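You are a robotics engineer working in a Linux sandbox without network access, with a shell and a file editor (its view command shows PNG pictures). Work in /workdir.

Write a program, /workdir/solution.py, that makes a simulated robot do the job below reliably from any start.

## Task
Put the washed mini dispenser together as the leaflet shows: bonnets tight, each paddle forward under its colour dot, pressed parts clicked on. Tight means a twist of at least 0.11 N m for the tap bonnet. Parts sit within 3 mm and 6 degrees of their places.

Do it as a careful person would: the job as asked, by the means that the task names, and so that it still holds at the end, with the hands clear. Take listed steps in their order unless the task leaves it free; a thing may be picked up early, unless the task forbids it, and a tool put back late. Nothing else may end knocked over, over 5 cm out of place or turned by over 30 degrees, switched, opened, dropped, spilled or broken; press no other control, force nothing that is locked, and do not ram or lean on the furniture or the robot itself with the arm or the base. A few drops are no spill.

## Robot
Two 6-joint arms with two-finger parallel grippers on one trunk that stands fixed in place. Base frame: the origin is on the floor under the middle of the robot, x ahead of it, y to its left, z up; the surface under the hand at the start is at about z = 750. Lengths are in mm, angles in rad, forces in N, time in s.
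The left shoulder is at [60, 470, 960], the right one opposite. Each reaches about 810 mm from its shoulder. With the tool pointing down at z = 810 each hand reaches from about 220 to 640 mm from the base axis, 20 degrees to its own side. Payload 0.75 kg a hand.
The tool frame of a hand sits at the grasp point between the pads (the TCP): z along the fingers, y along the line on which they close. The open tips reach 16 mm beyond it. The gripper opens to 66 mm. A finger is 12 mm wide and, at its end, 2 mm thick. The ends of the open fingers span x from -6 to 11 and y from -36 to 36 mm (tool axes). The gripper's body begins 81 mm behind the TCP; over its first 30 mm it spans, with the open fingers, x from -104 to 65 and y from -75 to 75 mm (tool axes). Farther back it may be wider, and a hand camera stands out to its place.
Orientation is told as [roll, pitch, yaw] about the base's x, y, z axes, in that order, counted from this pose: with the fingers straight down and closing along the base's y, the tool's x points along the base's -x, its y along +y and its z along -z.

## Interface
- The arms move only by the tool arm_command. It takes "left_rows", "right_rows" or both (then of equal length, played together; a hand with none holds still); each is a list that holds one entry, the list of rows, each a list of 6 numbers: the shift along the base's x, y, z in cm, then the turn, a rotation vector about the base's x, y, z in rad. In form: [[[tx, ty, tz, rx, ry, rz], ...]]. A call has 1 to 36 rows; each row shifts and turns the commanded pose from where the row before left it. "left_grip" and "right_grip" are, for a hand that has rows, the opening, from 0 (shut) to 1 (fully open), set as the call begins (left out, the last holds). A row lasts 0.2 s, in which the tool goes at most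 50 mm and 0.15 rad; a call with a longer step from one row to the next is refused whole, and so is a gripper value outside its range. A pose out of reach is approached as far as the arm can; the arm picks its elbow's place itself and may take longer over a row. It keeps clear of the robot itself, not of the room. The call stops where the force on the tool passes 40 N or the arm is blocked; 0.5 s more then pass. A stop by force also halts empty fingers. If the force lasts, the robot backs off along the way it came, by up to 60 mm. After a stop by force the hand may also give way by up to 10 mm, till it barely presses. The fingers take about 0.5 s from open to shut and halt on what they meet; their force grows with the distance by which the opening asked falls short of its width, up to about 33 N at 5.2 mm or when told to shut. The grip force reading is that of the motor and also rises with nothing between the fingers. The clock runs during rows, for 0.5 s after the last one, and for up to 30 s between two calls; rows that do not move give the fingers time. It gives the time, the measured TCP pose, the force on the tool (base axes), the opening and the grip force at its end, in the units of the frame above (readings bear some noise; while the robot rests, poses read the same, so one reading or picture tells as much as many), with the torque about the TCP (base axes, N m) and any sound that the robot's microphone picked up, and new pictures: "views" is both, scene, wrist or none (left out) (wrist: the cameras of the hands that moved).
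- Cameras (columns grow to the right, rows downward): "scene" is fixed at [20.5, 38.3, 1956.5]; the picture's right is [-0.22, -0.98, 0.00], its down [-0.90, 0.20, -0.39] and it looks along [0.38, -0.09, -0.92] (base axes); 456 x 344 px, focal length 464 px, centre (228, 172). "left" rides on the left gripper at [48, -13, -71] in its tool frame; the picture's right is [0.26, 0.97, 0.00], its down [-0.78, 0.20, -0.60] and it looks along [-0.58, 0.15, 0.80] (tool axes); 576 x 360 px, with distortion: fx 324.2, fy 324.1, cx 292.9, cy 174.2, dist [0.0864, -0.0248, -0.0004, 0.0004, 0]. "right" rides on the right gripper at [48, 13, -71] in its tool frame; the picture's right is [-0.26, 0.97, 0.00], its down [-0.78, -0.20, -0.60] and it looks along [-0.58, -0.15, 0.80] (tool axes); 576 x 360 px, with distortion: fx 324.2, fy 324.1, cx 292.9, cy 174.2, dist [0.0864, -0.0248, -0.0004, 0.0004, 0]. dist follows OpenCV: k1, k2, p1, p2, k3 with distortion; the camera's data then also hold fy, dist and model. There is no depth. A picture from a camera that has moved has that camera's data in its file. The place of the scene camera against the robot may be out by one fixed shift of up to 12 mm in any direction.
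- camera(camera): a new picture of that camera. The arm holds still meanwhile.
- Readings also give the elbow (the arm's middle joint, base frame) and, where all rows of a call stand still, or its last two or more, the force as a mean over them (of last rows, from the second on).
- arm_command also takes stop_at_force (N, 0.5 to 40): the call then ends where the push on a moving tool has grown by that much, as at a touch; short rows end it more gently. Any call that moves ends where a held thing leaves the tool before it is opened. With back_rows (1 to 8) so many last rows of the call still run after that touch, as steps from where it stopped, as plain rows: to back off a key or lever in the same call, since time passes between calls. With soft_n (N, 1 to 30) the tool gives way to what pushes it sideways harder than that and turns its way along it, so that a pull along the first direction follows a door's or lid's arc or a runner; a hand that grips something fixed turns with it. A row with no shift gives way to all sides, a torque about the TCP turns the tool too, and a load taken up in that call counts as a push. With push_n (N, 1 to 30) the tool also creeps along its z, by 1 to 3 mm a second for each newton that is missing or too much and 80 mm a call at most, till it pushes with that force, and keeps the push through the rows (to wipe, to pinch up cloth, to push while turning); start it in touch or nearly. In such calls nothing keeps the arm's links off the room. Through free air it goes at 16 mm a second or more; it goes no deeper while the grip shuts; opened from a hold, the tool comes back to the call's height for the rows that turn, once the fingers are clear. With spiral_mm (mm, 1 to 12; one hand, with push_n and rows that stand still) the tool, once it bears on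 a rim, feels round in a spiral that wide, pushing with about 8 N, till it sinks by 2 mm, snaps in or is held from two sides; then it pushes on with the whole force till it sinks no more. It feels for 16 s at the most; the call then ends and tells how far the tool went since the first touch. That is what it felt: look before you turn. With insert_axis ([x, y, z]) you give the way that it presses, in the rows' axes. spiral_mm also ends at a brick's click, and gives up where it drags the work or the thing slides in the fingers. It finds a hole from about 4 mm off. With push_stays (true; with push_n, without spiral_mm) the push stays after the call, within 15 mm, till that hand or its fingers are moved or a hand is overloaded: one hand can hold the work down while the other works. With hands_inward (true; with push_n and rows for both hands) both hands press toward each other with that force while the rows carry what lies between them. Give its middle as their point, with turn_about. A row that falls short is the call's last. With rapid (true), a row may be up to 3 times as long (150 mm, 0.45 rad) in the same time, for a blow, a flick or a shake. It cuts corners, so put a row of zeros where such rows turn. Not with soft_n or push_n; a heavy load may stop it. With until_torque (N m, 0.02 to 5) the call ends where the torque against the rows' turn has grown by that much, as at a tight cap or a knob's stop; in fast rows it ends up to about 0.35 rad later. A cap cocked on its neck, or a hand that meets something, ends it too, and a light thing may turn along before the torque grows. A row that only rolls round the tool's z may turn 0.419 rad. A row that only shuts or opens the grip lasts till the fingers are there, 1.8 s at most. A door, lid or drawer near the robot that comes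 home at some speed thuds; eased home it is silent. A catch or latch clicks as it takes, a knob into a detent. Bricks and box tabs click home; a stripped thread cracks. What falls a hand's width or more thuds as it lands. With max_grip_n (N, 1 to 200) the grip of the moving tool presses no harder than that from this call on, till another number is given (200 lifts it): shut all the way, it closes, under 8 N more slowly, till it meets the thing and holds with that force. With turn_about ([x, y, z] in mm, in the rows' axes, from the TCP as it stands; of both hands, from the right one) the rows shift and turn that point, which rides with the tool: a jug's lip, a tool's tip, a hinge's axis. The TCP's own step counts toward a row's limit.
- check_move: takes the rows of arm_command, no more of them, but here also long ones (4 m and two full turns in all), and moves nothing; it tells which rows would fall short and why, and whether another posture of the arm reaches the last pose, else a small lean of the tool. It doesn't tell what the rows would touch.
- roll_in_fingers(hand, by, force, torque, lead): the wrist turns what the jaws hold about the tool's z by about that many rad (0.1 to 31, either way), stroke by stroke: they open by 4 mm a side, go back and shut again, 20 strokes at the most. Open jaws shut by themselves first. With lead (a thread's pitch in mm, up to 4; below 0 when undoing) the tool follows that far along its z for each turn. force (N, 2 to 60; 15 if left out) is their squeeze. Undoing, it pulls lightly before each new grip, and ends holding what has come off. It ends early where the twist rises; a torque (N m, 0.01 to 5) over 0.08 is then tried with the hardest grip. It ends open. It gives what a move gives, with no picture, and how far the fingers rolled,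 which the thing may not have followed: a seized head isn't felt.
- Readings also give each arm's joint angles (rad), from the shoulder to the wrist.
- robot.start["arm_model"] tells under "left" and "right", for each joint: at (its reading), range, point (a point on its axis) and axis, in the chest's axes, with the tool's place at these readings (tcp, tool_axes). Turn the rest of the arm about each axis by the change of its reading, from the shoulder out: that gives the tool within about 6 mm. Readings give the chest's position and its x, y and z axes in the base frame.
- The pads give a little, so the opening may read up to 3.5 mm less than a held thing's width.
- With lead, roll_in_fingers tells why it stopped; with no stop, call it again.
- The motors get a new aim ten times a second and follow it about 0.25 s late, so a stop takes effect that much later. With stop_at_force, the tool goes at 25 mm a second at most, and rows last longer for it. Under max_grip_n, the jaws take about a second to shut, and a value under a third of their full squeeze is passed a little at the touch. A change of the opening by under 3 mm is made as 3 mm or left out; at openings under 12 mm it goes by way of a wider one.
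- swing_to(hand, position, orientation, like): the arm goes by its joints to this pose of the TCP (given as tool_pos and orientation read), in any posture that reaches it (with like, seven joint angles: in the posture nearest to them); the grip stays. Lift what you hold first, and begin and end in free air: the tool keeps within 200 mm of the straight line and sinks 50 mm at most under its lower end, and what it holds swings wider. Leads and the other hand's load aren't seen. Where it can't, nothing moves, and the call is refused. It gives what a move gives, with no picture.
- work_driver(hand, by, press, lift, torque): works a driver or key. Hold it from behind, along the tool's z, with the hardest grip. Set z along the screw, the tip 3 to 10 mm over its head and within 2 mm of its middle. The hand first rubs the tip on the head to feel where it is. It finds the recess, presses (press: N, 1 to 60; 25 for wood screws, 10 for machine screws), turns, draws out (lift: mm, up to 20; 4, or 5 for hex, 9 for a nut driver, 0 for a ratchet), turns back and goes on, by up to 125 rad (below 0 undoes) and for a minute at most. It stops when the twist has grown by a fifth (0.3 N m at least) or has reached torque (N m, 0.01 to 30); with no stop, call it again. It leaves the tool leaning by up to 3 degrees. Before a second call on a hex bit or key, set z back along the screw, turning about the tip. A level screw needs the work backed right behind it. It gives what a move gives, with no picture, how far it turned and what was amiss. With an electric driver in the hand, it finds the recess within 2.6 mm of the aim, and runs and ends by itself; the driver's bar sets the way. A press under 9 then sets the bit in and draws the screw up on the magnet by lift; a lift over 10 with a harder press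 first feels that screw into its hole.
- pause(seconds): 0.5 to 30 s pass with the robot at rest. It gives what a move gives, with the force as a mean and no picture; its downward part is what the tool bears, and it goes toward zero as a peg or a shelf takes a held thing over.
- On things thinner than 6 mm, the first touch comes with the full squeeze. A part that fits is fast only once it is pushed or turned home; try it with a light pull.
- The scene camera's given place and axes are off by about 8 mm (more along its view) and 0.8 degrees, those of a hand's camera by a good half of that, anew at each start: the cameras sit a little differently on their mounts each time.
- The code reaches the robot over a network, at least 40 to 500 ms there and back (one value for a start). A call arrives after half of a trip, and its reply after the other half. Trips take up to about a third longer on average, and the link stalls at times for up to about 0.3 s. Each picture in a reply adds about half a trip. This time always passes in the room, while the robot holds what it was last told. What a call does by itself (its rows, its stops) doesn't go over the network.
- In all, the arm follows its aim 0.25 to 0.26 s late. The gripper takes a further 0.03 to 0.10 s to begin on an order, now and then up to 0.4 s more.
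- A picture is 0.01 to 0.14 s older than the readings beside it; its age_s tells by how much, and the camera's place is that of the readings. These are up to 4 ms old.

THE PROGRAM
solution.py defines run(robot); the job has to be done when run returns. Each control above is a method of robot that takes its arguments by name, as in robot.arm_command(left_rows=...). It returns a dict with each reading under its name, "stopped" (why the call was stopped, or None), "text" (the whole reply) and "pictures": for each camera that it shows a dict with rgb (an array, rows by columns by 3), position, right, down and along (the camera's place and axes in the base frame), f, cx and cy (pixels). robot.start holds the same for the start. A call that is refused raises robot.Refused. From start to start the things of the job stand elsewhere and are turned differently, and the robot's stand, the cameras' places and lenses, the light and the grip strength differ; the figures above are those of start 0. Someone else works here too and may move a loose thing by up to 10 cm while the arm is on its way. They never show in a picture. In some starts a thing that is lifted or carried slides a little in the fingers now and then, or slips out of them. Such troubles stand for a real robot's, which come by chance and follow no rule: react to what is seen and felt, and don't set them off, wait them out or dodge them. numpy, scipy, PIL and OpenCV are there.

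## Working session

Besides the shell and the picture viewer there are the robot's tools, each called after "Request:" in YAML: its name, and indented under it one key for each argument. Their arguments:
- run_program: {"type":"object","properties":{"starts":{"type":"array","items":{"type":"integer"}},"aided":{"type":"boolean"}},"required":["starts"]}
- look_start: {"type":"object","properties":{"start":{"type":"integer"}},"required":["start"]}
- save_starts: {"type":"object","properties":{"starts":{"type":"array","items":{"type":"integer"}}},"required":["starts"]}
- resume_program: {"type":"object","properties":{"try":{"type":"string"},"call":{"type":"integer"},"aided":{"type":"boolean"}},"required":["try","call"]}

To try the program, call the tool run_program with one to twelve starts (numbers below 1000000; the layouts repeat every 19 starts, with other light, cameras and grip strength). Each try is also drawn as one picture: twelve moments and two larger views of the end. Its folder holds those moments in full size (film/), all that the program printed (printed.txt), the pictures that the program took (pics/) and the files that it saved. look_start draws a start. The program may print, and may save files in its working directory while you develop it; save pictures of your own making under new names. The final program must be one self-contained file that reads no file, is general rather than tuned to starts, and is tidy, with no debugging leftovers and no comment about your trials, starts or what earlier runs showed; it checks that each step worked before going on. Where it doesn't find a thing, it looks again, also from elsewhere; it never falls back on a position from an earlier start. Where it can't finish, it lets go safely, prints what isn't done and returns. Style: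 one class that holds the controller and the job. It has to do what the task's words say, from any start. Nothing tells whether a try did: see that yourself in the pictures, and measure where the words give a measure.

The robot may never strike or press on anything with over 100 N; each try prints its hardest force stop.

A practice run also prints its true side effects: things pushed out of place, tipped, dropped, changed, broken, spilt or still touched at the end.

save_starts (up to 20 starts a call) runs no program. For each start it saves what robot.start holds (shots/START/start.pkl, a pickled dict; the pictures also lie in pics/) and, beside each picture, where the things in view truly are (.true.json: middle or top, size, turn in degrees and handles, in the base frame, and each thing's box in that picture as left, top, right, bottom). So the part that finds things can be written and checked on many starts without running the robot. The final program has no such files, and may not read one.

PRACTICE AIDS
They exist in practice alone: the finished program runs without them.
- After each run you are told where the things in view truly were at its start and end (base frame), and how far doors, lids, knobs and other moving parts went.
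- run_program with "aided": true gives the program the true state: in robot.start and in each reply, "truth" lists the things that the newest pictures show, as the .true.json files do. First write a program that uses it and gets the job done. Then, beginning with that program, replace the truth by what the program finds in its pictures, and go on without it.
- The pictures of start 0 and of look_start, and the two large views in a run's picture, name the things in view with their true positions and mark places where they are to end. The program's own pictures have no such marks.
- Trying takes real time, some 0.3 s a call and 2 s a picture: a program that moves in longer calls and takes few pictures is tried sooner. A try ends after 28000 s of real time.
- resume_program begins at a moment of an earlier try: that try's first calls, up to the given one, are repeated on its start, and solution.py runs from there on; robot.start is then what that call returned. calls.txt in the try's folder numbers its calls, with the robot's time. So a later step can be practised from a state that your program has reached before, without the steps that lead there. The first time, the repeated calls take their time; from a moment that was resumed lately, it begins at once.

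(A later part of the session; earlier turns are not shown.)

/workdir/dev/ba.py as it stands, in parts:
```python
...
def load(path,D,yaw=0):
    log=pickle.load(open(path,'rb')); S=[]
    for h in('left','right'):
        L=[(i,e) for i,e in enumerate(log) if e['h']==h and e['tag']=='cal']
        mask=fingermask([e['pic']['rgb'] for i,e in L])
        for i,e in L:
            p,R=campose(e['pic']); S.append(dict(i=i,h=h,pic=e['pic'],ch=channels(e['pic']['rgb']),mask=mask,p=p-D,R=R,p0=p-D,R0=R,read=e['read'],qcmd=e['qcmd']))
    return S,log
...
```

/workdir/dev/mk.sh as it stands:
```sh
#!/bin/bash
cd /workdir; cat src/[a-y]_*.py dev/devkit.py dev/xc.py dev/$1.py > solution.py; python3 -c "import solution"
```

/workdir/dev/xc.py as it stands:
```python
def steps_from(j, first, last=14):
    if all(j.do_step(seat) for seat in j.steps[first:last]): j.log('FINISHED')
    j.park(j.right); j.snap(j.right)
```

Request:
run_program:
  starts: [300,301,302,303,304,305,306,307,308,309,310,311]

```text
start 300: the program ran to its end; ended at 1795 s after 587 calls; force stops 0; side effects: none; picture: runs/038_start300/film.png
truly, at the start (base frame, mm): mini dispenser middle [463.0, -161.0, 870.0], turned -85.0 degrees; bottle collar middle [350.0, 110.0, 778.0], turned -90.0 degrees; tap spring middle [447.0, -361.0, 763.0], turned -158.0 degrees; drip pan middle [522.0, -458.0, 766.0], turned -93.0 degrees; drip grille middle [436.0, -453.0, 769.0], turned -93.0 degrees; tank baffle middle [490.0, 100.0, 771.0], turned -90.0 degrees; bottle spike middle [345.0, 245.0, 773.0], turned -90.0 degrees; air filter middle [455.0, 235.0, 764.0], turned -90.0 degrees; tap bonnet middle [303.0, -441.0, 767.0], turned -93.0 degrees; red paddle middle [332.0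, -500.0, 764.0], turned -93.0 degrees; tap bonnet middle [364.0, -444.0, 767.0], turned -93.0 degrees; blue paddle middle [329.0, -560.0, 764.0], turned -93.0 degrees; parts tray middle [414.0, -452.0, 756.0], turned -93.0 degrees; red hot water paddle middle [754.0, 301.0, 950.0], turned to -0.0 degrees (shut 0.0, open 20.0); leaflet middle [695.0, -517.0, 883.0], turned -90.0 degrees
truly, at the end (base frame, mm): mini dispenser middle [461.0, -160.0, 870.0], turned -86.0 degrees; bottle collar middle [504.0, -156.0, 964.0], turned -129.0 degrees; tap plunger middle [374.0, -215.0, 926.0], turned -78.0 degrees; tap spring middle [368.0, -118.0, 923.0], turned 180.0 degrees; tap plunger middle [368.0, -119.0, 926.0], turned -60.0 degrees; tap spring middle [374.0, -216.0, 923.0], turned -135.0 degrees; drip pan middle [373.0, -168.0, 770.0], turned -86.0 degrees; drip grille middle [373.0, -167.0, 783.0], turned -86.0 degrees; bottle spike middle [504.0, -156.0, 968.0], turned 49.0 degrees; air filter middle [567.0, -228.0, 990.0], turned -171.0 degrees; tap bonnet middle [368.0, -119.0, 923.0], turned -160.0 degrees; red paddle middle [348.0, -121.0, 946.0], turned -85.0 degrees; tap bonnet middle [375.0, -215.0, 923.0], turned -87.0 degrees; blue paddle middle [355.0, -216.0, 946.0], turned -85.0 degrees; parts tray middle [414.0, -452.0, 756.0], turned -93.0 degrees; parts tray middle [405.0, 155.0, 756.0], turned -90.0 degrees
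truly, parts that move: red hot water paddle turns from 0 (shut) to 20 (open) degrees: -0 at the start, -0 to -0 on the way, -0 at the end; blue cold water paddle turns from 0 (shut) to 20 (open) degrees: -0 at the start, -0 to -0 on the way, -0 at the end
The dispenser is put together.

start 301: the program ran to its end; ended at 1568 s after 573 calls; force stops 0; side effects: none; picture: runs/038_start301/film.png
truly, at the start (base frame, mm): mini dispenser middle [450.0, -40.0, 870.0], turned -90.0 degrees; bottle collar middle [365.0, 201.0, 778.0], turned -79.0 degrees; tap plunger middle [301.0, -212.0, 780.0], turned -91.0 degrees; tap plunger middle [363.0, -213.0, 780.0], turned -91.0 degrees; drip pan middle [518.0, -329.0, 766.0], turned -91.0 degrees; drip grille middle [432.0, -327.0, 769.0], turned -91.0 degrees; tank baffle middle [504.0, 218.0, 771.0], turned -79.0 degrees; bottle spike middle [334.0, 332.0, 773.0], turned -79.0 degrees; air filter middle [394.0, 315.0, 764.0], turned -3.0 degrees; tap bonnet middle [299.0, -318.0, 767.0], turned -91.0 degrees; red paddle middle [329.0, -376.0, 764.0], turned -91.0 degrees; tap bonnet middle [361.0, -319.0, 767.0], turned -91.0 degrees; blue paddle middle [328.0, -436.0, 764.0], turned -91.0 degrees; parts tray middle [410.0, -326.0, 756.0], turned -91.0 degrees; parts tray middle [410.0, 255.0, 756.0], turned -79.0 degrees; leaflet middle [704.0, -403.0, 883.0], turned -91.0 degrees
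truly, at the end (base frame, mm): mini dispenser middle [449.0, -42.0, 870.0], turned -89.0 degrees; bottle collar middle [490.0, -42.0, 964.0], turned -97.0 degrees; tap plunger middle [357.0, 4.0, 926.0], turned 7.0 degrees; tap spring middle [357.0, 5.0, 923.0], turned 26.0 degrees; drip pan middle [360.0, -44.0, 770.0], turned -89.0 degrees; drip grille middle [359.0, -44.0, 783.0], turned -89.0 degrees; bottle spike middle [490.0, -42.0, 968.0], turned 157.0 degrees; air filter middle [550.0, -116.0, 990.0], turned -47.0 degrees; tap bonnet middle [357.0, 5.0, 923.0], turned 44.0 degrees; red paddle middle [338.0, 4.0, 946.0], turned -89.0 degrees; tap bonnet middle [359.0, -91.0, 923.0], turned -136.0 degrees; blue paddle middle [339.0, -92.0, 946.0], turned -88.0 degrees; parts tray middle [410.0, -326.0, 756.0], turned -91.0 degrees; parts tray middle [410.0, 255.0, 756.0], turned -79.0 degrees
truly, parts that move: red hot water paddle turns from 0 (shut) to 20 (open) degrees: -0 at the start, -0 to -0 on the way, -0 at the end; blue cold water paddle turns from 0 (shut) to 20 (open) degrees: -0 at the start, -0 to -0 on the way, -0 at the end
The dispenser is put together.

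start 302: the program ran to its end; ended at 1791 s after 603 calls; force stops 0; side effects: none; picture: runs/038_start302/film.png
truly, at the start (base frame, mm): mini dispenser middle [466.0, 1.0, 870.0], turned -89.0 degrees; bottle collar middle [353.0, 257.0, 778.0], turned -83.0 degrees; tap plunger middle [302.0, -156.0, 780.0], turned -92.0 degrees; tap plunger middle [364.0, -159.0, 780.0], turned -92.0 degrees; tap spring middle [362.0, -209.0, 763.0], turned -92.0 degrees; drip pan middle [518.0, -277.0, 766.0], turned -92.0 degrees; drip grille middle [432.0, -273.0, 769.0], turned -92.0 degrees; tank baffle middle [494.0, 263.0, 771.0], turned -83.0 degrees; bottle spike middle [333.0, 390.0, 773.0], turned -83.0 degrees; air filter middle [382.0, 383.0, 764.0], turned -136.0 degrees; tap bonnet middle [298.0, -262.0, 767.0], turned -92.0 degrees; red paddle middle [328.0, -321.0, 764.0], turned -92.0 degrees; tap bonnet middle [360.0, -265.0, 767.0], turned -92.0 degrees; blue paddle middle [326.0, -381.0, 764.0], turned -92.0 degrees; parts tray middle [410.0, -272.0, 756.0], turned -92.0 degrees; parts tray middle [403.0, 308.0, 756.0], turned -83.0 degrees
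truly, at the end (base frame, mm): mini dispenser middle [465.0, -2.0, 870.0], turned -88.0 degrees; bottle collar middle [507.0, 0.0, 964.0], turned 159.0 degrees; tap plunger middle [376.0, -54.0, 926.0], turned -144.0 degrees; drip pan middle [375.0, -4.0, 770.0], turned -88.0 degrees; drip grille middle [375.0, -4.0, 783.0], turned -88.0 degrees; bottle spike middle [507.0, 0.0, 968.0], turned -3.0 degrees; air filter middle [568.0, -74.0, 990.0], turned -126.0 degrees; tap bonnet middle [372.0, 43.0, 923.0], turned 166.0 degrees; red paddle middle [353.0, 42.0, 946.0], turned -88.0 degrees; tap bonnet middle [376.0, -53.0, 923.0], turned -105.0 degrees; blue paddle middle [356.0, -55.0, 946.0], turned -86.0 degrees; parts tray middle [403.0, 308.0, 756.0], turned -83.0 degrees; parts tray middle [410.0, -272.0, 756.0], turned -92.0 degrees; dispenser plug middle [670.0, -625.0, 930.0], turned 180.0 degrees
truly, parts that move: blue cold water paddle turns from 0 (shut) to 20 (open) degrees: -0 at the start, -0 to -0 on the way, -0 at the end
The dispenser is put together.

start 303: the program ran to its end; ended at 1768 s after 593 calls; force stops 0; side effects: none; picture: runs/038_start303/film.png
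truly, at the start (base frame, mm): mini dispenser middle [501.0, -40.0, 870.0], turned -90.0 degrees; bottle collar middle [406.0, 205.0, 778.0], turned -87.0 degrees; tap plunger middle [330.0, -247.0, 780.0], turned -85.0 degrees; tap plunger middle [392.0, -242.0, 780.0], turned -85.0 degrees; tap spring middle [475.0, -254.0, 763.0], turned 56.0 degrees; drip pan middle [559.0, -341.0, 766.0], turned -85.0 degrees; drip grille middle [473.0, -348.0, 769.0], turned -85.0 degrees; tank baffle middle [507.0, 427.0, 770.0], turned 90.0 degrees; bottle spike middle [393.0, 339.0, 773.0], turned -87.0 degrees; air filter middle [485.0, 334.0, 764.0], turned 102.0 degrees; tap bonnet middle [339.0, -353.0, 767.0], turned -85.0 degrees; red paddle middle [376.0, -408.0, 764.0], turned -85.0 degrees; tap bonnet middle [401.0, -348.0, 767.0], turned -85.0 degrees; blue paddle middle [380.0, -468.0, 764.0], turned -85.0 degrees; parts tray middle [451.0, -350.0, 756.0], turned -85.0 degrees; parts tray middle [458.0, 253.0, 756.0], turned -87.0 degrees
truly, at the end (base frame, mm): mini dispenser middle [499.0, -42.0, 870.0], turned -89.0 degrees; bottle collar middle [540.0, -40.0, 964.0], turned -32.0 degrees; tap plunger middle [410.0, -91.0, 926.0], turned -71.0 degrees; drip pan middle [410.0, -44.0, 770.0], turned -89.0 degrees; drip grille middle [411.0, -45.0, 783.0], turned -89.0 degrees; bottle spike middle [540.0, -40.0, 968.0], turned -46.0 degrees; air filter middle [601.0, -116.0, 990.0], turned 127.0 degrees; tap bonnet middle [409.0, -91.0, 923.0], turned -85.0 degrees; red paddle middle [388.0, 5.0, 946.0], turned -89.0 degrees; tap bonnet middle [408.0, 5.0, 923.0], turned 11.0 degrees; blue paddle middle [390.0, -92.0, 946.0], turned -88.0 degrees; parts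 tray middle [451.0, -350.0, 756.0], turned -85.0 degrees; parts tray middle [458.0, 253.0, 756.0], turned -87.0 degrees
truly, parts that move: blue cold water paddle turns from 0 (shut) to 20 (open) degrees: -0 at the start, -0 to -0 on the way, -0 at the end; red hot water paddle turns from 0 (shut) to 20 (open) degrees: -0 at the start, -0 to -0 on the way, -0 at the end
The dispenser is put together.

start 304: the program ran to its end; ended at 1867 s after 609 calls; force stops 0; side effects: none; picture: runs/038_start304/film.png
truly, at the start (base frame, mm): mini dispenser middle [501.0, -90.0, 870.0], turned -90.0 degrees; bottle collar middle [400.0, 160.0, 778.0], turned -90.0 degrees; tap plunger middle [343.0, -273.0, 780.0], turned -90.0 degrees; tap spring middle [343.0, -323.0, 763.0], turned -90.0 degrees; tap plunger middle [405.0, -273.0, 780.0], turned -90.0 degrees; tap spring middle [405.0, -323.0, 763.0], turned -90.0 degrees; drip pan middle [563.0, -385.0, 766.0], turned -90.0 degrees; drip grille middle [477.0, -385.0, 769.0], turned -90.0 degrees; tank baffle middle [534.0, 372.0, 770.0], turned 73.0 degrees; bottle spike middle [395.0, 295.0, 773.0], turned -90.0 degrees; air filter middle [505.0, 285.0, 764.0], turned -90.0 degrees; tap bonnet middle [343.0, -379.0, 767.0], turned -90.0 degrees; red paddle middle [375.0, -437.0, 764.0], turned -90.0 degrees; tap bonnet middle [405.0, -379.0, 767.0], turned -90.0 degrees; blue paddle middle [375.0, -497.0, 764.0], turned -90.0 degrees; parts tray middle [455.0, 205.0, 756.0], turned -90.0 degrees
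truly, at the end (base frame, mm): mini dispenser middle [500.0, -89.0, 870.0], turned -90.0 degrees; bottle collar middle [541.0, -90.0, 964.0], turned -63.0 degrees; tap plunger middle [409.0, -137.0, 926.0], turned -74.0 degrees; tap plunger middle [409.0, -41.0, 926.0], turned -132.0 degrees; drip pan middle [410.0, -90.0, 770.0], turned -90.0 degrees; drip grille middle [411.0, -91.0, 783.0], turned -91.0 degrees; bottle spike middle [541.0, -90.0, 968.0], turned -82.0 degrees; air filter middle [600.0, -166.0, 990.0], turned -61.0 degrees; tap bonnet middle [410.0, -41.0, 923.0], turned 49.0 degrees; red paddle middle [390.0, -41.0, 946.0], turned -90.0 degrees; tap bonnet middle [409.0, -137.0, 923.0], turned -102.0 degrees; blue paddle middle [389.0, -137.0, 946.0], turned -90.0 degrees; parts tray middle [455.0, -385.0, 756.0], turned -90.0 degrees
truly, parts that move: blue cold water paddle turns from 0 (shut) to 20 (open) degrees: -0 at the start, -0 to -0 on the way, -0 at the end; red hot water paddle turns from 0 (shut) to 20 (open) degrees: -0 at the start, -0 to -0 on the way, -0 at the end
The dispenser is put together.

start 305: the program ran to its end; ended at 1772 s after 594 calls; force stops 0; side effects: none; picture: runs/038_start305/film.png
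truly, at the start (base frame, mm): mini dispenser middle [564.0, -151.0, 870.0], turned -86.0 degrees; bottle collar middle [459.0, 107.0, 778.0], turned -89.0 degrees; tap plunger middle [407.0, -327.0, 780.0], turned -94.0 degrees; tap spring middle [403.0, -377.0, 763.0], turned -94.0 degrees; tap plunger middle [468.0, -331.0, 780.0], turned -94.0 degrees; tap spring middle [479.0, -364.0, 763.0], turned 99.0 degrees; drip pan middle [619.0, -453.0, 766.0], turned -94.0 degrees; drip grille middle [533.0, -447.0, 769.0], turned -94.0 degrees; tank baffle middle [600.0, 100.0, 771.0], turned -89.0 degrees; bottle spike middle [451.0, 242.0, 773.0], turned -89.0 degrees; air filter middle [561.0, 234.0, 764.0], turned -89.0 degrees; tap bonnet middle [400.0, -433.0, 767.0], turned -94.0 degrees; red paddle middle [428.0, -493.0, 764.0], turned -94.0 degrees; tap bonnet middle [462.0, -437.0, 767.0], turned -94.0 degrees; blue paddle middle [425.0, -553.0, 764.0], turned -94.0 degrees; parts tray middle [511.0, -446.0, 756.0], turned -94.0 degrees
truly, at the end (base frame, mm): mini dispenser middle [562.0, -152.0, 870.0], turned -86.0 degrees; bottle collar middle [603.0, -149.0, 964.0], turned -105.0 degrees; tap plunger middle [476.0, -207.0, 926.0], turned -71.0 degrees; tap plunger middle [468.0, -112.0, 926.0], turned -39.0 degrees; tap spring middle [475.0, -207.0, 923.0], turned 116.0 degrees; drip pan middle [473.0, -160.0, 770.0], turned -86.0 degrees; drip grille middle [474.0, -160.0, 783.0], turned -86.0 degrees; bottle spike middle [603.0, -149.0, 968.0], turned -99.0 degrees; air filter middle [668.0, -220.0, 990.0], turned -82.0 degrees; tap bonnet middle [476.0, -207.0, 923.0], turned -77.0 degrees; red paddle middle [448.0, -113.0, 946.0], turned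 -85.0 degrees; tap bonnet middle [468.0, -111.0, 923.0], turned 1.0 degrees; blue paddle middle [456.0, -209.0, 946.0], turned -85.0 degrees; parts tray middle [511.0, -446.0, 756.0], turned -94.0 degrees
truly, parts that move: blue cold water paddle turns from 0 (shut) to 20 (open) degrees: -0 at the start, -0 to -0 on the way, -0 at the end; red hot water paddle turns from 0 (shut) to 20 (open) degrees: -0 at the start, -0 to -0 on the way, -0 at the end
The dispenser is put together.

start 306: the program ran to its end; ended at 1715 s after 579 calls; force stops 0; side effects: none; picture: runs/038_start306/film.png
truly, at the start (base frame, mm): mini dispenser middle [471.0, 5.0, 870.0], turned -92.0 degrees; bottle collar middle [350.0, 260.0, 778.0], turned -90.0 degrees; tap plunger middle [313.0, -164.0, 780.0], turned -94.0 degrees; tap spring middle [309.0, -214.0, 763.0], turned -94.0 degrees; tap plunger middle [375.0, -169.0, 780.0], turned -94.0 degrees; tap spring middle [371.0, -219.0, 763.0], turned -94.0 degrees; drip pan middle [525.0, -291.0, 766.0], turned -94.0 degrees; drip grille middle [439.0, -285.0, 769.0], turned -94.0 degrees; tank baffle middle [579.0, 303.0, 770.0], turned 89.0 degrees; bottle spike middle [345.0, 395.0, 773.0], turned -90.0 degrees; air filter middle [386.0, 373.0, 764.0], turned -31.0 degrees; tap bonnet middle [306.0, -270.0, 767.0], turned -94.0 degrees; red paddle middle [334.0, -330.0, 764.0], turned -94.0 degrees; tap bonnet middle [367.0, -274.0, 767.0], turned -94.0 degrees; blue paddle middle [330.0, -390.0, 764.0], turned -94.0 degrees; parts tray middle [405.0, 305.0, 756.0], turned -90.0 degrees
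truly, at the end (base frame, mm): mini dispenser middle [464.0, 6.0, 870.0], turned -92.0 degrees; bottle collar middle [505.0, 5.0, 964.0], turned 151.0 degrees; tap plunger middle [372.0, -38.0, 926.0], turned -29.0 degrees; drip pan middle [375.0, 9.0, 770.0], turned -92.0 degrees; drip grille middle [374.0, 9.0, 783.0], turned -92.0 degrees; bottle spike middle [505.0, 5.0, 968.0], turned -13.0 degrees; air filter middle [562.0, -74.0, 990.0], turned -38.0 degrees; tap bonnet middle [376.0, 58.0, 923.0], turned 40.0 degrees; red paddle middle [356.0, 59.0, 946.0], turned -92.0 degrees; tap bonnet middle [372.0, -38.0, 923.0], turned 30.0 degrees; blue paddle middle [352.0, -37.0, 946.0], turned -92.0 degrees; parts tray middle [405.0, 305.0, 756.0], turned -90.0 degrees; parts tray middle [417.0, -284.0, 756.0], turned -94.0 degrees; dispenser plug middle [670.0, -625.0, 930.0], turned 180.0 degrees
truly, parts that move: blue cold water paddle turns from 0 (shut) to 20 (open) degrees: -0 at the start, -0 to -0 on the way, -0 at the end; red hot water paddle turns from 0 (shut) to 20 (open) degrees: -0 at the start, -0 to -0 on the way, -0 at the end
The dispenser is put together.

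start 307: the program ran to its end; ended at 1625 s after 570 calls; force stops 0; side effects: none; picture: runs/038_start307/film.png
truly, at the start (base frame, mm): mini dispenser middle [466.0, -3.0, 870.0], turned -94.0 degrees; bottle collar middle [350.0, 260.0, 778.0], turned -90.0 degrees; tap plunger middle [293.0, -173.0, 780.0], turned -90.0 degrees; tap plunger middle [355.0, -173.0, 780.0], turned -90.0 degrees; tap spring middle [355.0, -223.0, 763.0], turned -90.0 degrees; drip pan middle [513.0, -285.0, 766.0], turned -90.0 degrees; drip grille middle [427.0, -285.0, 769.0], turned -90.0 degrees; tank baffle middle [510.0, 465.0, 770.0], turned 167.0 degrees; bottle spike middle [345.0, 395.0, 773.0], turned -90.0 degrees; air filter middle [401.0, 386.0, 764.0], turned -128.0 degrees; tap bonnet middle [293.0, -279.0, 767.0], turned -90.0 degrees; red paddle middle [325.0, -337.0, 764.0], turned -90.0 degrees; tap bonnet middle [355.0, -279.0, 767.0], turned -90.0 degrees; blue paddle middle [325.0, -397.0, 764.0], turned -90.0 degrees; parts tray middle [405.0, -285.0, 756.0], turned -90.0 degrees; parts tray middle [405.0, 305.0, 756.0], turned -90.0 degrees
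truly, at the end (base frame, mm): mini dispenser middle [464.0, -6.0, 870.0], turned -93.0 degrees; bottle collar middle [506.0, -8.0, 964.0], turned 17.0 degrees; tap plunger middle [372.0, -51.0, 926.0], turned -152.0 degrees; drip pan middle [375.0, -3.0, 770.0], turned -93.0 degrees; drip grille middle [376.0, -4.0, 783.0], turned 87.0 degrees; bottle spike middle [506.0, -8.0, 968.0], turned -11.0 degrees; air filter middle [561.0, -87.0, 990.0], turned -110.0 degrees; tap bonnet middle [376.0, 46.0, 923.0], turned 178.0 degrees; red paddle middle [356.0, 46.0, 946.0], turned -92.0 degrees; tap bonnet middle [371.0, -50.0, 923.0], turned -97.0 degrees; blue paddle middle [352.0, -50.0, 946.0], turned -92.0 degrees; parts tray middle [405.0, 305.0, 756.0], turned -90.0 degrees; parts tray middle [405.0, -285.0, 756.0], turned -90.0 degrees; dispenser plug middle [670.0, -625.0, 930.0], turned 180.0 degrees
truly, parts that move: blue cold water paddle turns from 0 (shut) to 20 (open) degrees: -0 at the start, -0 to -0 on the way, -0 at the end; red hot water paddle turns from 0 (shut) to 20 (open) degrees: -0 at the start, -0 to -0 on the way, -0 at the end
The dispenser is put together.

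start 308: the program ran to its end; ended at 1797 s after 646 calls; force stops 4, the hardest at 40 N; side effects: none; picture: runs/038_start308/film.png
truly, at the start (base frame, mm): mini dispenser middle [554.0, -144.0, 870.0], turned -89.0 degrees; bottle collar middle [451.0, 107.0, 778.0], turned -91.0 degrees; tap plunger middle [399.0, -314.0, 780.0], turned -88.0 degrees; tap spring middle [400.0, -364.0, 763.0], turned -88.0 degrees; tap plunger middle [461.0, -311.0, 780.0], turned -88.0 degrees; tap spring middle [462.0, -361.0, 763.0], turned -88.0 degrees; drip pan middle [622.0, -418.0, 766.0], turned -88.0 degrees; drip grille middle [536.0, -421.0, 769.0], turned -88.0 degrees; tank baffle middle [591.0, 96.0, 771.0], turned -91.0 degrees; bottle spike middle [447.0, 243.0, 773.0], turned -91.0 degrees; air filter middle [542.0, 219.0, 764.0], turned 162.0 degrees; tap bonnet middle [402.0, -420.0, 767.0], turned -88.0 degrees; red paddle middle [437.0, -476.0, 764.0], turned -88.0 degrees; tap bonnet middle [464.0, -417.0, 767.0], turned -88.0 degrees; blue paddle middle [439.0, -536.0, 764.0], turned -88.0 degrees; parts tray middle [515.0, -422.0, 756.0], turned -88.0 degrees
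truly, at the end (base frame, mm): mini dispenser middle [546.0, -139.0, 870.0], turned -91.0 degrees; bottle collar middle [588.0, -139.0, 964.0], turned -16.0 degrees; tap plunger middle [456.0, -187.0, 926.0], turned -75.0 degrees; tap spring middle [456.0, -91.0, 923.0], turned 164.0 degrees; tap plunger middle [456.0, -91.0, 926.0], turned -64.0 degrees; tap spring middle [456.0, -187.0, 923.0], turned -76.0 degrees; drip pan middle [455.0, -138.0, 770.0], turned -90.0 degrees; drip grille middle [457.0, -139.0, 783.0], turned -90.0 degrees; bottle spike middle [588.0, -139.0, 968.0], turned -2.0 degrees; air filter middle [646.0, -216.0, 990.0], turned -176.0 degrees; tap bonnet middle [455.0, -186.0, 923.0], turned -71.0 degrees; red paddle middle [436.0, -91.0, 946.0], turned -87.0 degrees; tap bonnet middle [456.0, -90.0, 923.0], turned 116.0 degrees; blue paddle middle [435.0, -186.0, 946.0], turned -89.0 degrees; parts tray middle [515.0, -422.0, 756.0], turned -88.0 degrees
truly, parts that move: blue cold water paddle turns from 0 (shut) to 20 (open) degrees: -0 at the start, -0 to -0 on the way, -0 at the end; red hot water paddle turns from 0 (shut) to 20 (open) degrees: -0 at the start, -0 to -0 on the way, -0 at the end
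The dispenser is put together.

start 309: the program ran to its end; ended at 1665 s after 598 calls; force stops 0; side effects: none; picture: runs/038_start309/film.png
truly, at the start (base frame, mm): mini dispenser middle [468.0, -156.0, 870.0], turned -84.0 degrees; bottle collar middle [350.0, 110.0, 778.0], turned -90.0 degrees; tap plunger middle [355.0, -323.0, 780.0], turned -90.0 degrees; tap spring middle [355.0, -373.0, 763.0], turned -90.0 degrees; drip pan middle [513.0, -435.0, 766.0], turned -90.0 degrees; drip grille middle [427.0, -435.0, 769.0], turned -90.0 degrees; tank baffle middle [490.0, 100.0, 771.0], turned -90.0 degrees; bottle spike middle [345.0, 245.0, 773.0], turned -90.0 degrees; air filter middle [455.0, 235.0, 764.0], turned -90.0 degrees; tap bonnet middle [293.0, -429.0, 767.0], turned -90.0 degrees; red paddle middle [325.0, -487.0, 764.0], turned -90.0 degrees; tap bonnet middle [355.0, -429.0, 767.0], turned -90.0 degrees; blue paddle middle [325.0, -547.0, 764.0], turned -90.0 degrees; red hot water paddle middle [754.0, 301.0, 950.0], turned to -0.0 degrees (shut 0.0, open 20.0); parts tray middle [405.0, 155.0, 756.0], turned -90.0 degrees
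truly, at the end (base frame, mm): mini dispenser middle [468.0, -159.0, 870.0], turned -82.0 degrees; bottle collar middle [508.0, -152.0, 964.0], turned -110.0 degrees; tap plunger middle [372.0, -125.0, 926.0], turned -71.0 degrees; tap spring middle [372.0, -124.0, 923.0], turned -72.0 degrees; tap plunger middle [385.0, -220.0, 926.0], turned -66.0 degrees; tap spring middle [386.0, -219.0, 923.0], turned -47.0 degrees; drip pan middle [378.0, -173.0, 770.0], turned -82.0 degrees; drip grille middle [378.0, -174.0, 783.0], turned 97.0 degrees; bottle spike middle [508.0, -152.0, 968.0], turned 69.0 degrees; air filter middle [578.0, -220.0, 990.0], turned -46.0 degrees; tap bonnet middle [385.0, -219.0, 923.0], turned -83.0 degrees; red paddle middle [353.0, -126.0, 946.0], turned -82.0 degrees; tap bonnet middle [372.0, -124.0, 923.0], turned -124.0 degrees; blue paddle middle [366.0, -222.0, 946.0], turned -82.0 degrees; parts tray middle [405.0, -435.0, 756.0], turned -90.0 degrees; leaflet middle [670.0, -497.0, 883.0], turned -90.0 degrees
truly, parts that move: red hot water paddle turns from 0 (shut) to 20 (open) degrees: -0 at the start, -0 to -0 on the way, -0 at the end; blue cold water paddle turns from 0 (shut) to 20 (open) degrees: -0 at the start, -0 to -0 on the way, -0 at the end
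The dispenser is put together.

start 310: the program ran to its end; ended at 1891 s after 633 calls; force stops 0; side effects: none; picture: runs/038_start310/film.png
truly, at the start (base frame, mm): mini dispenser middle [601.0, -40.0, 870.0], turned -90.0 degrees; bottle collar middle [500.0, 210.0, 778.0], turned -90.0 degrees; tap plunger middle [444.0, -228.0, 780.0], turned -87.0 degrees; tap spring middle [447.0, -278.0, 763.0], turned -87.0 degrees; tap plunger middle [506.0, -224.0, 780.0], turned -87.0 degrees; tap spring middle [557.0, -242.0, 763.0], turned 171.0 degrees; drip pan middle [670.0, -327.0, 766.0], turned -87.0 degrees; drip grille middle [585.0, -332.0, 769.0], turned -87.0 degrees; tank baffle middle [640.0, 200.0, 771.0], turned -90.0 degrees; bottle spike middle [495.0, 345.0, 773.0], turned -90.0 degrees; air filter middle [605.0, 335.0, 764.0], turned -90.0 degrees; tap bonnet middle [450.0, -333.0, 767.0], turned -87.0 degrees; red paddle middle [486.0, -389.0, 764.0], turned -87.0 degrees; tap bonnet middle [512.0, -330.0, 767.0], turned -87.0 degrees; blue paddle middle [489.0, -449.0, 764.0], turned -87.0 degrees
truly, at the end (base frame, mm): mini dispenser middle [572.0, -52.0, 870.0], turned -94.0 degrees; bottle collar middle [612.0, -56.0, 964.0], turned -130.0 degrees; tap plunger middle [479.0, -93.0, 926.0], turned -10.0 degrees; drip pan middle [482.0, -47.0, 770.0], turned -94.0 degrees; drip grille middle [482.0, -47.0, 783.0], turned 86.0 degrees; bottle spike middle [612.0, -56.0, 968.0], turned -107.0 degrees; air filter middle [667.0, -134.0, 990.0], turned -64.0 degrees; tap bonnet middle [485.0, 3.0, 923.0], turned 63.0 degrees; red paddle middle [465.0, 4.0, 946.0], turned -94.0 degrees; tap bonnet middle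 [478.0, -93.0, 923.0], turned -10.0 degrees; blue paddle middle [458.0, -92.0, 946.0], turned -94.0 degrees; parts tray middle [563.0, -333.0, 756.0], turned -87.0 degrees
truly, parts that move: blue cold water paddle turns from 0 (shut) to 20 (open) degrees: -0 at the start, -0 to -0 on the way, -0 at the end; red hot water paddle turns from 0 (shut) to 20 (open) degrees: -0 at the start, -0 to -0 on the way, -0 at the end
The dispenser is put together.

start 311: the program ran to its end; ended at 1831 s after 634 calls; force stops 0; side effects: none; picture: runs/038_start311/film.png
truly, at the start (base frame, mm): mini dispenser middle [459.0, -53.0, 870.0], turned -87.0 degrees; bottle collar middle [387.0, 209.0, 778.0], turned -86.0 degrees; tap plunger middle [367.0, -223.0, 780.0], turned -93.0 degrees; drip pan middle [520.0, -342.0, 766.0], turned -93.0 degrees; drip grille middle [434.0, -338.0, 769.0], turned -93.0 degrees; tank baffle middle [527.0, 207.0, 771.0], turned -86.0 degrees; bottle spike middle [373.0, 343.0, 773.0], turned -86.0 degrees; air filter middle [446.0, 318.0, 764.0], turned 133.0 degrees; tap bonnet middle [301.0, -326.0, 767.0], turned -93.0 degrees; red paddle middle [330.0, -385.0, 764.0], turned -93.0 degrees; tap bonnet middle [363.0, -329.0, 767.0], turned -93.0 degrees; blue paddle middle [327.0, -445.0, 764.0], turned -93.0 degrees; parts tray middle [412.0, -337.0, 756.0], turned -93.0 degrees; leaflet middle [705.0, -423.0, 883.0], turned -89.0 degrees; dispenser plug middle [670.0, -675.0, 930.0], turned 180.0 degrees; parts tray middle [439.0, 257.0, 756.0], turned -86.0 degrees
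truly, at the end (base frame, mm): mini dispenser middle [457.0, -51.0, 870.0], turned -89.0 degrees; bottle collar middle [498.0, -49.0, 964.0], turned -120.0 degrees; tap plunger middle [367.0, -101.0, 926.0], turned -85.0 degrees; tap spring middle [367.0, -101.0, 923.0], turned -136.0 degrees; tap plunger middle [365.0, -6.0, 926.0], turned -147.0 degrees; drip pan middle [368.0, -52.0, 770.0], turned -89.0 degrees; drip grille middle [369.0, -53.0, 783.0], turned -88.0 degrees; bottle spike middle [498.0, -49.0, 968.0], turned -151.0 degrees; air filter middle [560.0, -124.0, 990.0], turned 65.0 degrees; tap bonnet middle [368.0, -101.0, 923.0], turned 155.0 degrees; red paddle middle [346.0, -6.0, 946.0], turned -88.0 degrees; tap bonnet middle [366.0, -5.0, 923.0], turned -179.0 degrees; blue paddle middle [348.0, -102.0, 946.0], turned -88.0 degrees; parts tray middle [412.0, -337.0, 756.0], turned -93.0 degrees; parts tray middle [439.0, 257.0, 756.0], turned -86.0 degrees; dispenser plug middle [670.0, -675.0, 930.0], turned 180.0 degrees
truly, parts that move: blue cold water paddle turns from 0 (shut) to 20 (open) degrees: -0 at the start, -0 to -0 on the way, -0 at the end; red hot water paddle turns from 0 (shut) to 20 (open) degrees: -0 at the start, -0 to -0 on the way, -0 at the end
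The dispenser is put together.
```

```bash
cd /workdir; ls runs/038_start308 runs/038_start308/pics | head -20; head -c 1500 runs/038_start308/calls.txt; echo; grep -n -i "stop" runs/038_start3*/calls.txt | cut -c1-260 | head -40
```

```text
runs/038_start308:
calls.txt
film
film.png
pics
printed.txt
solution.py

runs/038_start308/pics:
000_left.json
000_left.png
000_right.json
000_right.png
000_scene.json
000_scene.png
002_left.json
002_left.png
005_right.json
005_right.png
008_right.json
1 3.1 s arm_command
2 3.9 s arm_command
3 7.4 s arm_command
4 8.2 s arm_command
5 14.1 s arm_command
6 14.9 s arm_command
7 19.5 s arm_command
8 20.3 s arm_command
9 25.6 s arm_command
10 26.4 s arm_command
11 31.4 s arm_command
12 32.2 s arm_command
13 36.2 s arm_command
14 37.0 s arm_command
15 41.2 s arm_command
16 42.1 s arm_command
17 48.2 s arm_command
18 49.1 s arm_command
19 54.0 s arm_command
20 54.9 s arm_command
21 58.2 s arm_command
22 59.1 s arm_command
23 62.8 s arm_command
24 69.0 s arm_command
25 69.8 s arm_command
26 72.8 s arm_command
27 73.7 s arm_command
28 77.1 s arm_command
29 77.9 s arm_command
30 81.7 s arm_command
31 82.7 s arm_command
32 86.2 s arm_command
33 87.1 s arm_command
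34 93.3 s arm_command
35 94.2 s arm_command
36 96.7 s arm_command
37 99.5 s arm_command
38 100.6 s arm_command
39 103.6 s arm_command
40 104.5 s arm_command
41 110.6 s arm_command
42 113.0 s arm_command
43 115.5 s arm_command
44 117.3 s arm_command
45 118.2 s arm_command
46 120.7 s arm_command
47 121.7 s arm_command
48 129.8 s arm_command
49 135.7 s arm_command
50 136.6 s arm_command
51 139.1 s arm_command
52 141.7 s arm_command
53 142.8 s arm_command
54 145.4 s arm_command
55 146.3 s arm_command
56 156.4 s arm_command
57 157.3 s arm_command
58 160.3 s arm_command
59 162.5 s arm_command
60 163.4 s arm_command
61 165.2 s arm_command
62 167.8 s arm_command
63 169.1 s arm_command
64 171.0 s arm_command
65 172.0 s arm_command
66 174.9 s arm_command
67 175.9 s arm_command
68 179.1 
```

View /workdir/runs/038_start308/film.png

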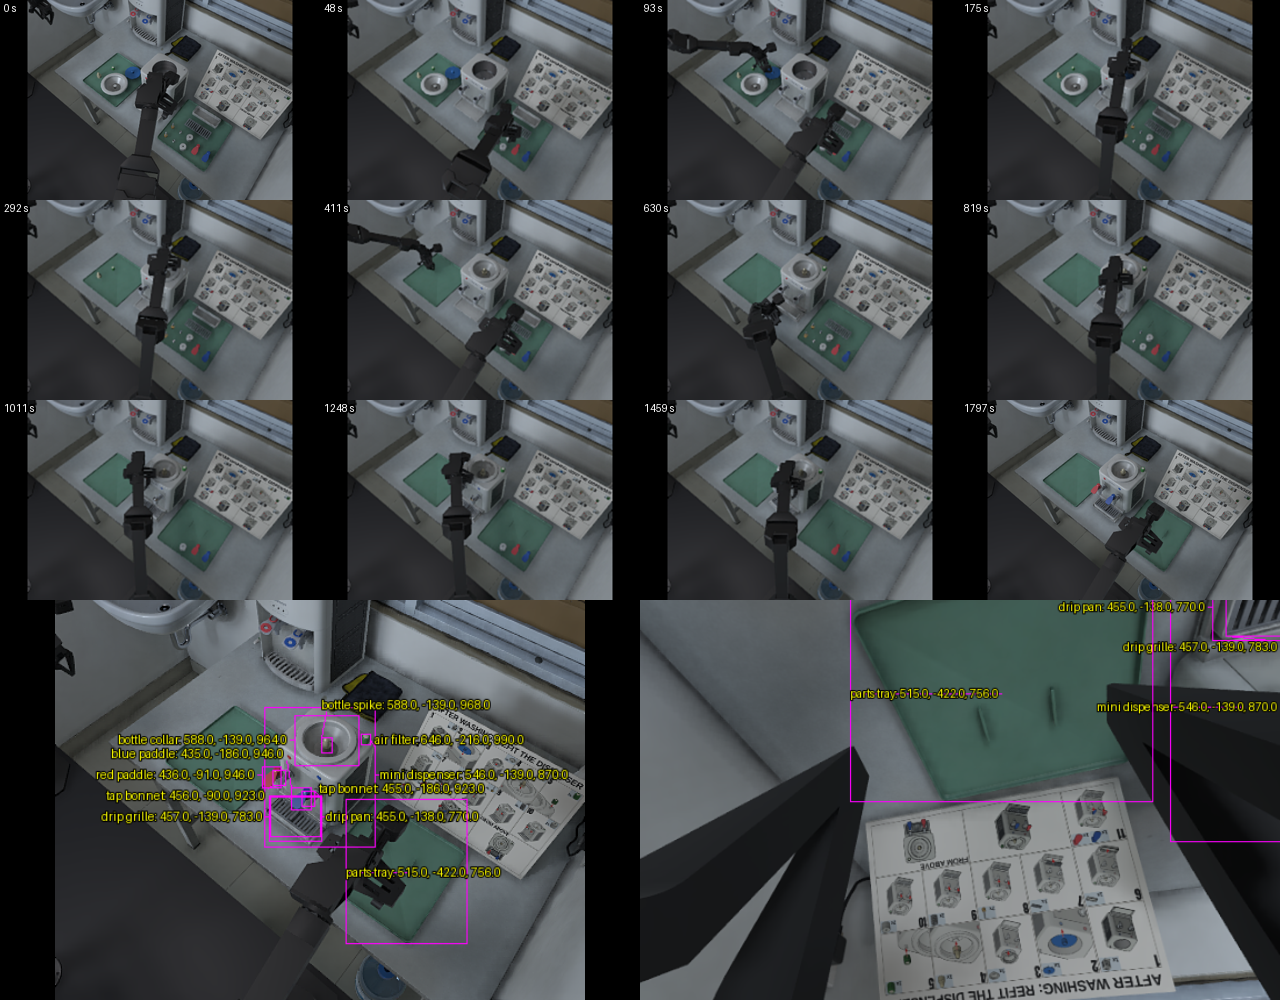

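```bash
cd /workdir; cp solution.py final_r038.py; dev/mk.sh x10; for d in runs/038_start3*; do echo $d $(wc -l < $d/calls.txt) $(ls $d/pics/*.png | wc -l); done
```

```text
runs/038_start300 587 134
runs/038_start301 573 125
runs/038_start302 603 132
runs/038_start303 593 133
runs/038_start304 609 129
runs/038_start305 594 129
runs/038_start306 579 126
runs/038_start307 570 124
runs/038_start308 646 133
runs/038_start309 598 133
runs/038_start310 633 144
runs/038_start311 634 137
```

Request:
run_program:
  starts: [308,311]
  aided: true

```text
start 308: the program ran to its end; ended at 1653 s after 583 calls; force stops 0; side effects: none; picture: runs/039_start308/film.png
truly, at the start (base frame, mm): mini dispenser middle [554.0, -144.0, 870.0], turned -89.0 degrees; bottle collar middle [451.0, 107.0, 778.0], turned -91.0 degrees; tap plunger middle [399.0, -314.0, 780.0], turned -88.0 degrees; tap spring middle [400.0, -364.0, 763.0], turned -88.0 degrees; tap plunger middle [461.0, -311.0, 780.0], turned -88.0 degrees; tap spring middle [462.0, -361.0, 763.0], turned -88.0 degrees; drip pan middle [622.0, -418.0, 766.0], turned -88.0 degrees; drip grille middle [536.0, -421.0, 769.0], turned -88.0 degrees; tank baffle middle [591.0, 96.0, 771.0], turned -91.0 degrees; bottle spike middle [447.0, 243.0, 773.0], turned -91.0 degrees; air filter middle [542.0, 219.0, 764.0], turned 162.0 degrees; tap bonnet middle [402.0, -420.0, 767.0], turned -88.0 degrees; red paddle middle [437.0, -476.0, 764.0], turned -88.0 degrees; tap bonnet middle [464.0, -417.0, 767.0], turned -88.0 degrees; blue paddle middle [439.0, -536.0, 764.0], turned -88.0 degrees; parts tray middle [515.0, -422.0, 756.0], turned -88.0 degrees
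truly, at the end (base frame, mm): mini dispenser middle [549.0, -140.0, 870.0], turned -92.0 degrees; bottle collar middle [590.0, -141.0, 964.0], turned -108.0 degrees; tap plunger middle [457.0, -185.0, 926.0], turned -88.0 degrees; tap spring middle [460.0, -89.0, 923.0], turned -171.0 degrees; tap plunger middle [460.0, -89.0, 926.0], turned -65.0 degrees; tap spring middle [458.0, -185.0, 923.0], turned -76.0 degrees; drip pan middle [460.0, -138.0, 770.0], turned -92.0 degrees; drip grille middle [460.0, -140.0, 783.0], turned -92.0 degrees; bottle spike middle [590.0, -141.0, 968.0], turned 13.0 degrees; air filter middle [647.0, -219.0, 990.0], turned -179.0 degrees; tap bonnet middle [457.0, -185.0, 923.0], turned -74.0 degrees; red paddle middle [440.0, -88.0, 946.0], turned -92.0 degrees; tap bonnet middle [460.0, -89.0, 923.0], turned 23.0 degrees; blue paddle middle [437.0, -184.0, 946.0], turned -91.0 degrees; parts tray middle [515.0, -422.0, 756.0], turned -88.0 degrees
truly, parts that move: blue cold water paddle turns from 0 (shut) to 20 (open) degrees: -0 at the start, -0 to -0 on the way, -0 at the end; red hot water paddle turns from 0 (shut) to 20 (open) degrees: -0 at the start, -0 to -0 on the way, -0 at the end
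left []
calls 583 pics 130 real 2732

start 311: the program ran to its end; ended at 1789 s after 597 calls; force stops 0; side effects: none; picture: runs/039_start311/film.png
truly, at the start (base frame, mm): mini dispenser middle [459.0, -53.0, 870.0], turned -87.0 degrees; bottle collar middle [387.0, 209.0, 778.0], turned -86.0 degrees; tap plunger middle [367.0, -223.0, 780.0], turned -93.0 degrees; drip pan middle [520.0, -342.0, 766.0], turned -93.0 degrees; drip grille middle [434.0, -338.0, 769.0], turned -93.0 degrees; tank baffle middle [527.0, 207.0, 771.0], turned -86.0 degrees; bottle spike middle [373.0, 343.0, 773.0], turned -86.0 degrees; air filter middle [446.0, 318.0, 764.0], turned 133.0 degrees; tap bonnet middle [301.0, -326.0, 767.0], turned -93.0 degrees; red paddle middle [330.0, -385.0, 764.0], turned -93.0 degrees; tap bonnet middle [363.0, -329.0, 767.0], turned -93.0 degrees; blue paddle middle [327.0, -445.0, 764.0], turned -93.0 degrees; parts tray middle [412.0, -337.0, 756.0], turned -93.0 degrees; leaflet middle [705.0, -423.0, 883.0], turned -89.0 degrees; dispenser plug middle [670.0, -675.0, 930.0], turned 180.0 degrees; parts tray middle [439.0, 257.0, 756.0], turned -86.0 degrees
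truly, at the end (base frame, mm): mini dispenser middle [454.0, -53.0, 870.0], turned -87.0 degrees; bottle collar middle [495.0, -50.0, 964.0], turned -121.0 degrees; tap plunger middle [366.0, -104.0, 926.0], turned -82.0 degrees; tap spring middle [367.0, -104.0, 923.0], turned -53.0 degrees; tap plunger middle [362.0, -8.0, 926.0], turned -162.0 degrees; drip pan middle [365.0, -57.0, 770.0], turned -87.0 degrees; drip grille middle [366.0, -56.0, 783.0], turned -88.0 degrees; bottle spike middle [495.0, -50.0, 968.0], turned -150.0 degrees; air filter middle [558.0, -124.0, 990.0], turned 64.0 degrees; tap bonnet middle [366.0, -105.0, 923.0], turned 136.0 degrees; red paddle middle [342.0, -10.0, 946.0], turned -88.0 degrees; tap bonnet middle [362.0, -9.0, 923.0], turned -164.0 degrees; blue paddle middle [346.0, -106.0, 946.0], turned -87.0 degrees; parts tray middle [412.0, -337.0, 756.0], turned -93.0 degrees; parts tray middle [439.0, 257.0, 756.0], turned -86.0 degrees; dispenser plug middle [670.0, -675.0, 930.0], turned 180.0 degrees
truly, parts that move: blue cold water paddle turns from 0 (shut) to 20 (open) degrees: -0 at the start, -0 to -0 on the way, -0 at the end; red hot water paddle turns from 0 (shut) to 20 (open) degrees: -0 at the start, -0 to -0 on the way, -0 at the end
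left []
calls 597 pics 133 real 2923
```

```bash
cd /workdir; cp final_r038.py solution.py; cat runs/038_start308/pics/005_right.json | head -c 900; echo; cat > dev/seq.py <<'E'
import sys,glob,json,numpy as np,os
for run in sys.argv[1:]:
    out=[]
    for f in sorted(glob.glob(f'/workdir/runs/{run}/pics/*.json')):
        if 'true' in f or 'scene' in f: continue
        j=json.load(open(f)); b=os.path.basename(f)[:-5]
        p=np.array(j['position'])+75*np.array(j['along'])
        out.append(f"{b[:3]}{b[4]}({p[0]:.0f},{p[1]:.0f},{p[2]:.0f})")
    print(run,' '.join(out))
E
python3 dev/seq.py 038_start308 039_start308; grep STEP runs/039_start308/dev.txt | tr '\n' ' '
```

```text
{"position": [237.8, -436.1, 1142.6], "right": [0.2504, 0.967, 0.0464], "down": [0.6404, -0.2014, 0.7411], "along": [0.7261, -0.1559, -0.6697], "f": 324.2, "cx": 292.9, "cy": 174.2, "fy": 324.1, "dist": [0.0864, -0.0248, -0.0004, 0.0004, 0], "model": "radial", "age_s": 0.025}
038_start308 000l(392,469,1104) 000r(331,-304,1108) 002l(293,448,1093) 005r(292,-448,1092) 008r(269,-66,1129) 011r(456,-214,1105) 014r(360,-123,1001) 017r(418,-216,1036) 019r(413,-146,1043) 022r(501,-432,923) 026r(371,-410,923) 029r(376,-507,923) 031r(312,-412,923) 036l(422,-21,1069) 038l(371,-69,1010) 041l(421,-22,1028) 043l(393,171,920) 046l(425,277,920) 049l(567,106,846) 055l(578,101,833) 064l(352,-55,831) 068r(331,-75,840) 074r(343,-74,830) 077r(581,-152,990) 080r(582,-150,969) 089r(578,-152,997) 098r(583,-149,991) 102l(448,129,837) 108l(450,118,825) 116l(350,-53,823) 120r(333,-60,827) 127r(345,-64,818) 129r(580,-151,1011) 133r(582,-150,993) 139r(578,-151,1018) 143l(446,258,847) 151l(446,252,836) 159l(352,-34,832) 163r(329,-31,831) 170r(342,-38,826) 173r(578,-151,1032) 176r(578,-152,1010) 185r(572,-153,1029) 188l(528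,225,837) 195l(533,222,825) 202l(353,-35,823) 206r(326,-30,817) 213r(343,-39,814) 215r(637,-225,1048) 218r(640,-225,1027) 234r(633,-227,1047) 246r(639,-226,1050) 258r(641,-227,1051) 261r(590,-422,833) 267r(591,-422,829) 269r(407,-149,831) 272r(408,-144,813) 285r(407,-147,830) 291r(385,-143,804) 293r(521,-421,842) 298r(517,-421,833) 306r(318,-69,825) 308r(293,-69,823) 315r(306,-70,815) 317r(432,-145,833) 321r(434,-144,816) 329r(426,-145,841) 331r(318,-184,962) 333r(466,-207,1110) 339r(386,-143,805) 341r(450,-312,867) 348r(453,-313,855) 350r(454,-102,1010) 353r(455,-102,989) 363r(454,-101,1009) 365r(395,-313,868) 371r(395,-314,859) 373r(459,-197,1011) 377r(460,-195,991) 385r(463,-194,1011) 387r(404,-372,838) 393r(401,-370,827) 395r(456,-100,1015) 399r(457,-100,993) 412r(456,-98,999) 414r(459,-361,838) 421r(460,-362,828) 423r(458,-194,1017) 426r(459,-193,996) 435r(460,-192,1002) 437r(403,-224,1039) 439r(460,-410,839) 447r(461,-413,829) 449r(455,-99,995) 452r(455,-100,974) 458r(454,-100,996) 460r(459,-98,982) 471r(459,-99,956) 483r(457,-102,954) 495r(455,-105,953) 507r(454,-101,952) 519r(455,-93,955) 530r(454,-84,955) 535r(455,-73,957) 540r(406,-423,836) 547r(410,-421,833) 549r(403,-419,843) 556r(402,-420,831) 558r(445,-162,997) 561r(442,-160,977) 578r(445,-158,1000) 580r(439,-161,982) 591r(442,-161,956) 603r(441,-163,953) 615r(441,-166,952) 622r(442,-167,952) 627r(446,-172,953) 633r(450,-177,955) 638r(451,-183,953) 643r(454,-188,951) 647r(453,-483,838) 654r(456,-478,829) 656r(459,-88,1017) 659r(454,-88,995) 675r(452,-87,1011) 677r(456,-535,839) 683r(455,-537,828) 685r(451,-186,1020) 688r(452,-185,999) 704r(453,-184,1015) 706r(312,-182,962) 708r(458,-202,1111)
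039_start308 000l(392,469,1104) 000r(331,-304,1108) 002l(293,448,1093) 005r(292,-448,1093) 008r(268,-66,1129) 011r(457,-213,1104) 014r(359,-122,1001) 017r(418,-216,1035) 019r(413,-147,1043) 022r(501,-432,923) 026r(371,-404,923) 029r(374,-502,923) 031r(309,-408,923) 036l(413,-16,1045) 038l(371,-70,1014) 041l(421,-22,1029) 043l(391,176,922) 046l(422,280,921) 049l(569,104,846) 055l(580,101,836) 064l(354,-51,833) 068r(332,-69,840) 074r(344,-69,832) 077r(581,-152,990) 080r(583,-150,972) 091r(577,-152,995) 102r(580,-146,994) 106l(432,105,836) 114l(441,106,827) 122l(348,-56,825) 126r(330,-64,828) 133r(343,-67,819) 135r(579,-150,1011) 139r(583,-150,994) 147r(581,-151,1020) 151l(447,258,849) 153l(383,275,915) 155l(393,245,848) 163l(389,240,838) 171l(350,-30,835) 175r(326,-24,831) 182r(340,-34,826) 185r(578,-153,1029) 188r(581,-152,1011) 198r(575,-155,1028) 201l(528,223,836) 208l(534,222,825) 215l(350,-31,822) 219r(323,-25,816) 226r(340,-35,814) 229r(638,-225,1046) 232r(640,-224,1026) 240r(634,-226,1050) 243r(591,-421,837) 249r(593,-422,828) 251r(407,-147,832) 254r(407,-148,814) 262r(408,-148,836) 267r(386,-142,804) 270r(520,-421,842) 277r(518,-421,830) 285r(317,-65,823) 287r(287,-64,821) 293r(302,-66,813) 296r(434,-145,833) 299r(434,-146,815) 309r(426,-150,840) 311r(318,-186,961) 313r(463,-207,1110) 316r(450,-312,868) 322r(453,-313,856) 324r(455,-101,1010) 327r(455,-101,988) 338r(454,-102,1011) 340r(394,-313,867) 346r(395,-314,856) 348r(459,-197,1011) 351r(458,-195,992) 364r(462,-193,1009) 366r(407,-379,837) 372r(403,-373,826) 374r(452,-104,1013) 378r(454,-102,993) 387r(452,-103,997) 389r(458,-361,837) 395r(456,-362,825) 398r(459,-195,1015) 401r(460,-193,993) 409r(463,-193,999) 411r(460,-409,840) 417r(460,-413,828) 420r(456,-103,992) 423r(457,-99,976) 434r(455,-100,995) 436r(457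,-98,981) 448r(459,-100,955) 460r(457,-104,952) 472r(456,-104,953) 484r(455,-100,952) 489r(458,-95,953) 494r(457,-92,952) 499r(403,-421,841) 506r(401,-421,829) 508r(455,-183,995) 511r(456,-181,975) 523r(457,-178,996) 525r(452,-181,982) 537r(455,-181,958) 549r(455,-182,956) 560r(454,-184,955) 567r(453,-184,954) 573r(453,-184,951) 576r(453,-185,952) 581r(453,-185,951) 584r(453,-187,951) 588r(448,-480,837) 594r(451,-479,827) 596r(454,-87,1015) 599r(453,-88,994) 611r(451,-88,1010) 613r(454,-538,839) 619r(455,-536,827) 621r(451,-185,1015) 624r(454,-183,996) 633r(456,-182,1014) 635r(316,-178,961) 637r(460,-201,1111) 644r(387,-134,812)
[33 119s] STEP 0 baffle [78 279s] STEP 1 collar [116 413s] STEP 2 spike [161 561s] STEP 3 filter [200 698s] STEP 4 pan [225 787s] STEP 5 grille [268 930s] STEP 6 plunger [291 994s] STEP 7 plunger [316 1057s] STEP 8 spring [338 1126s] STEP 9 spring [359 1196s] STEP 10 bonnet [441 1851s] STEP 11 bonnet [526 2486s] STEP 12 red paddle [550 2582s] STEP 13 blue paddle 
```

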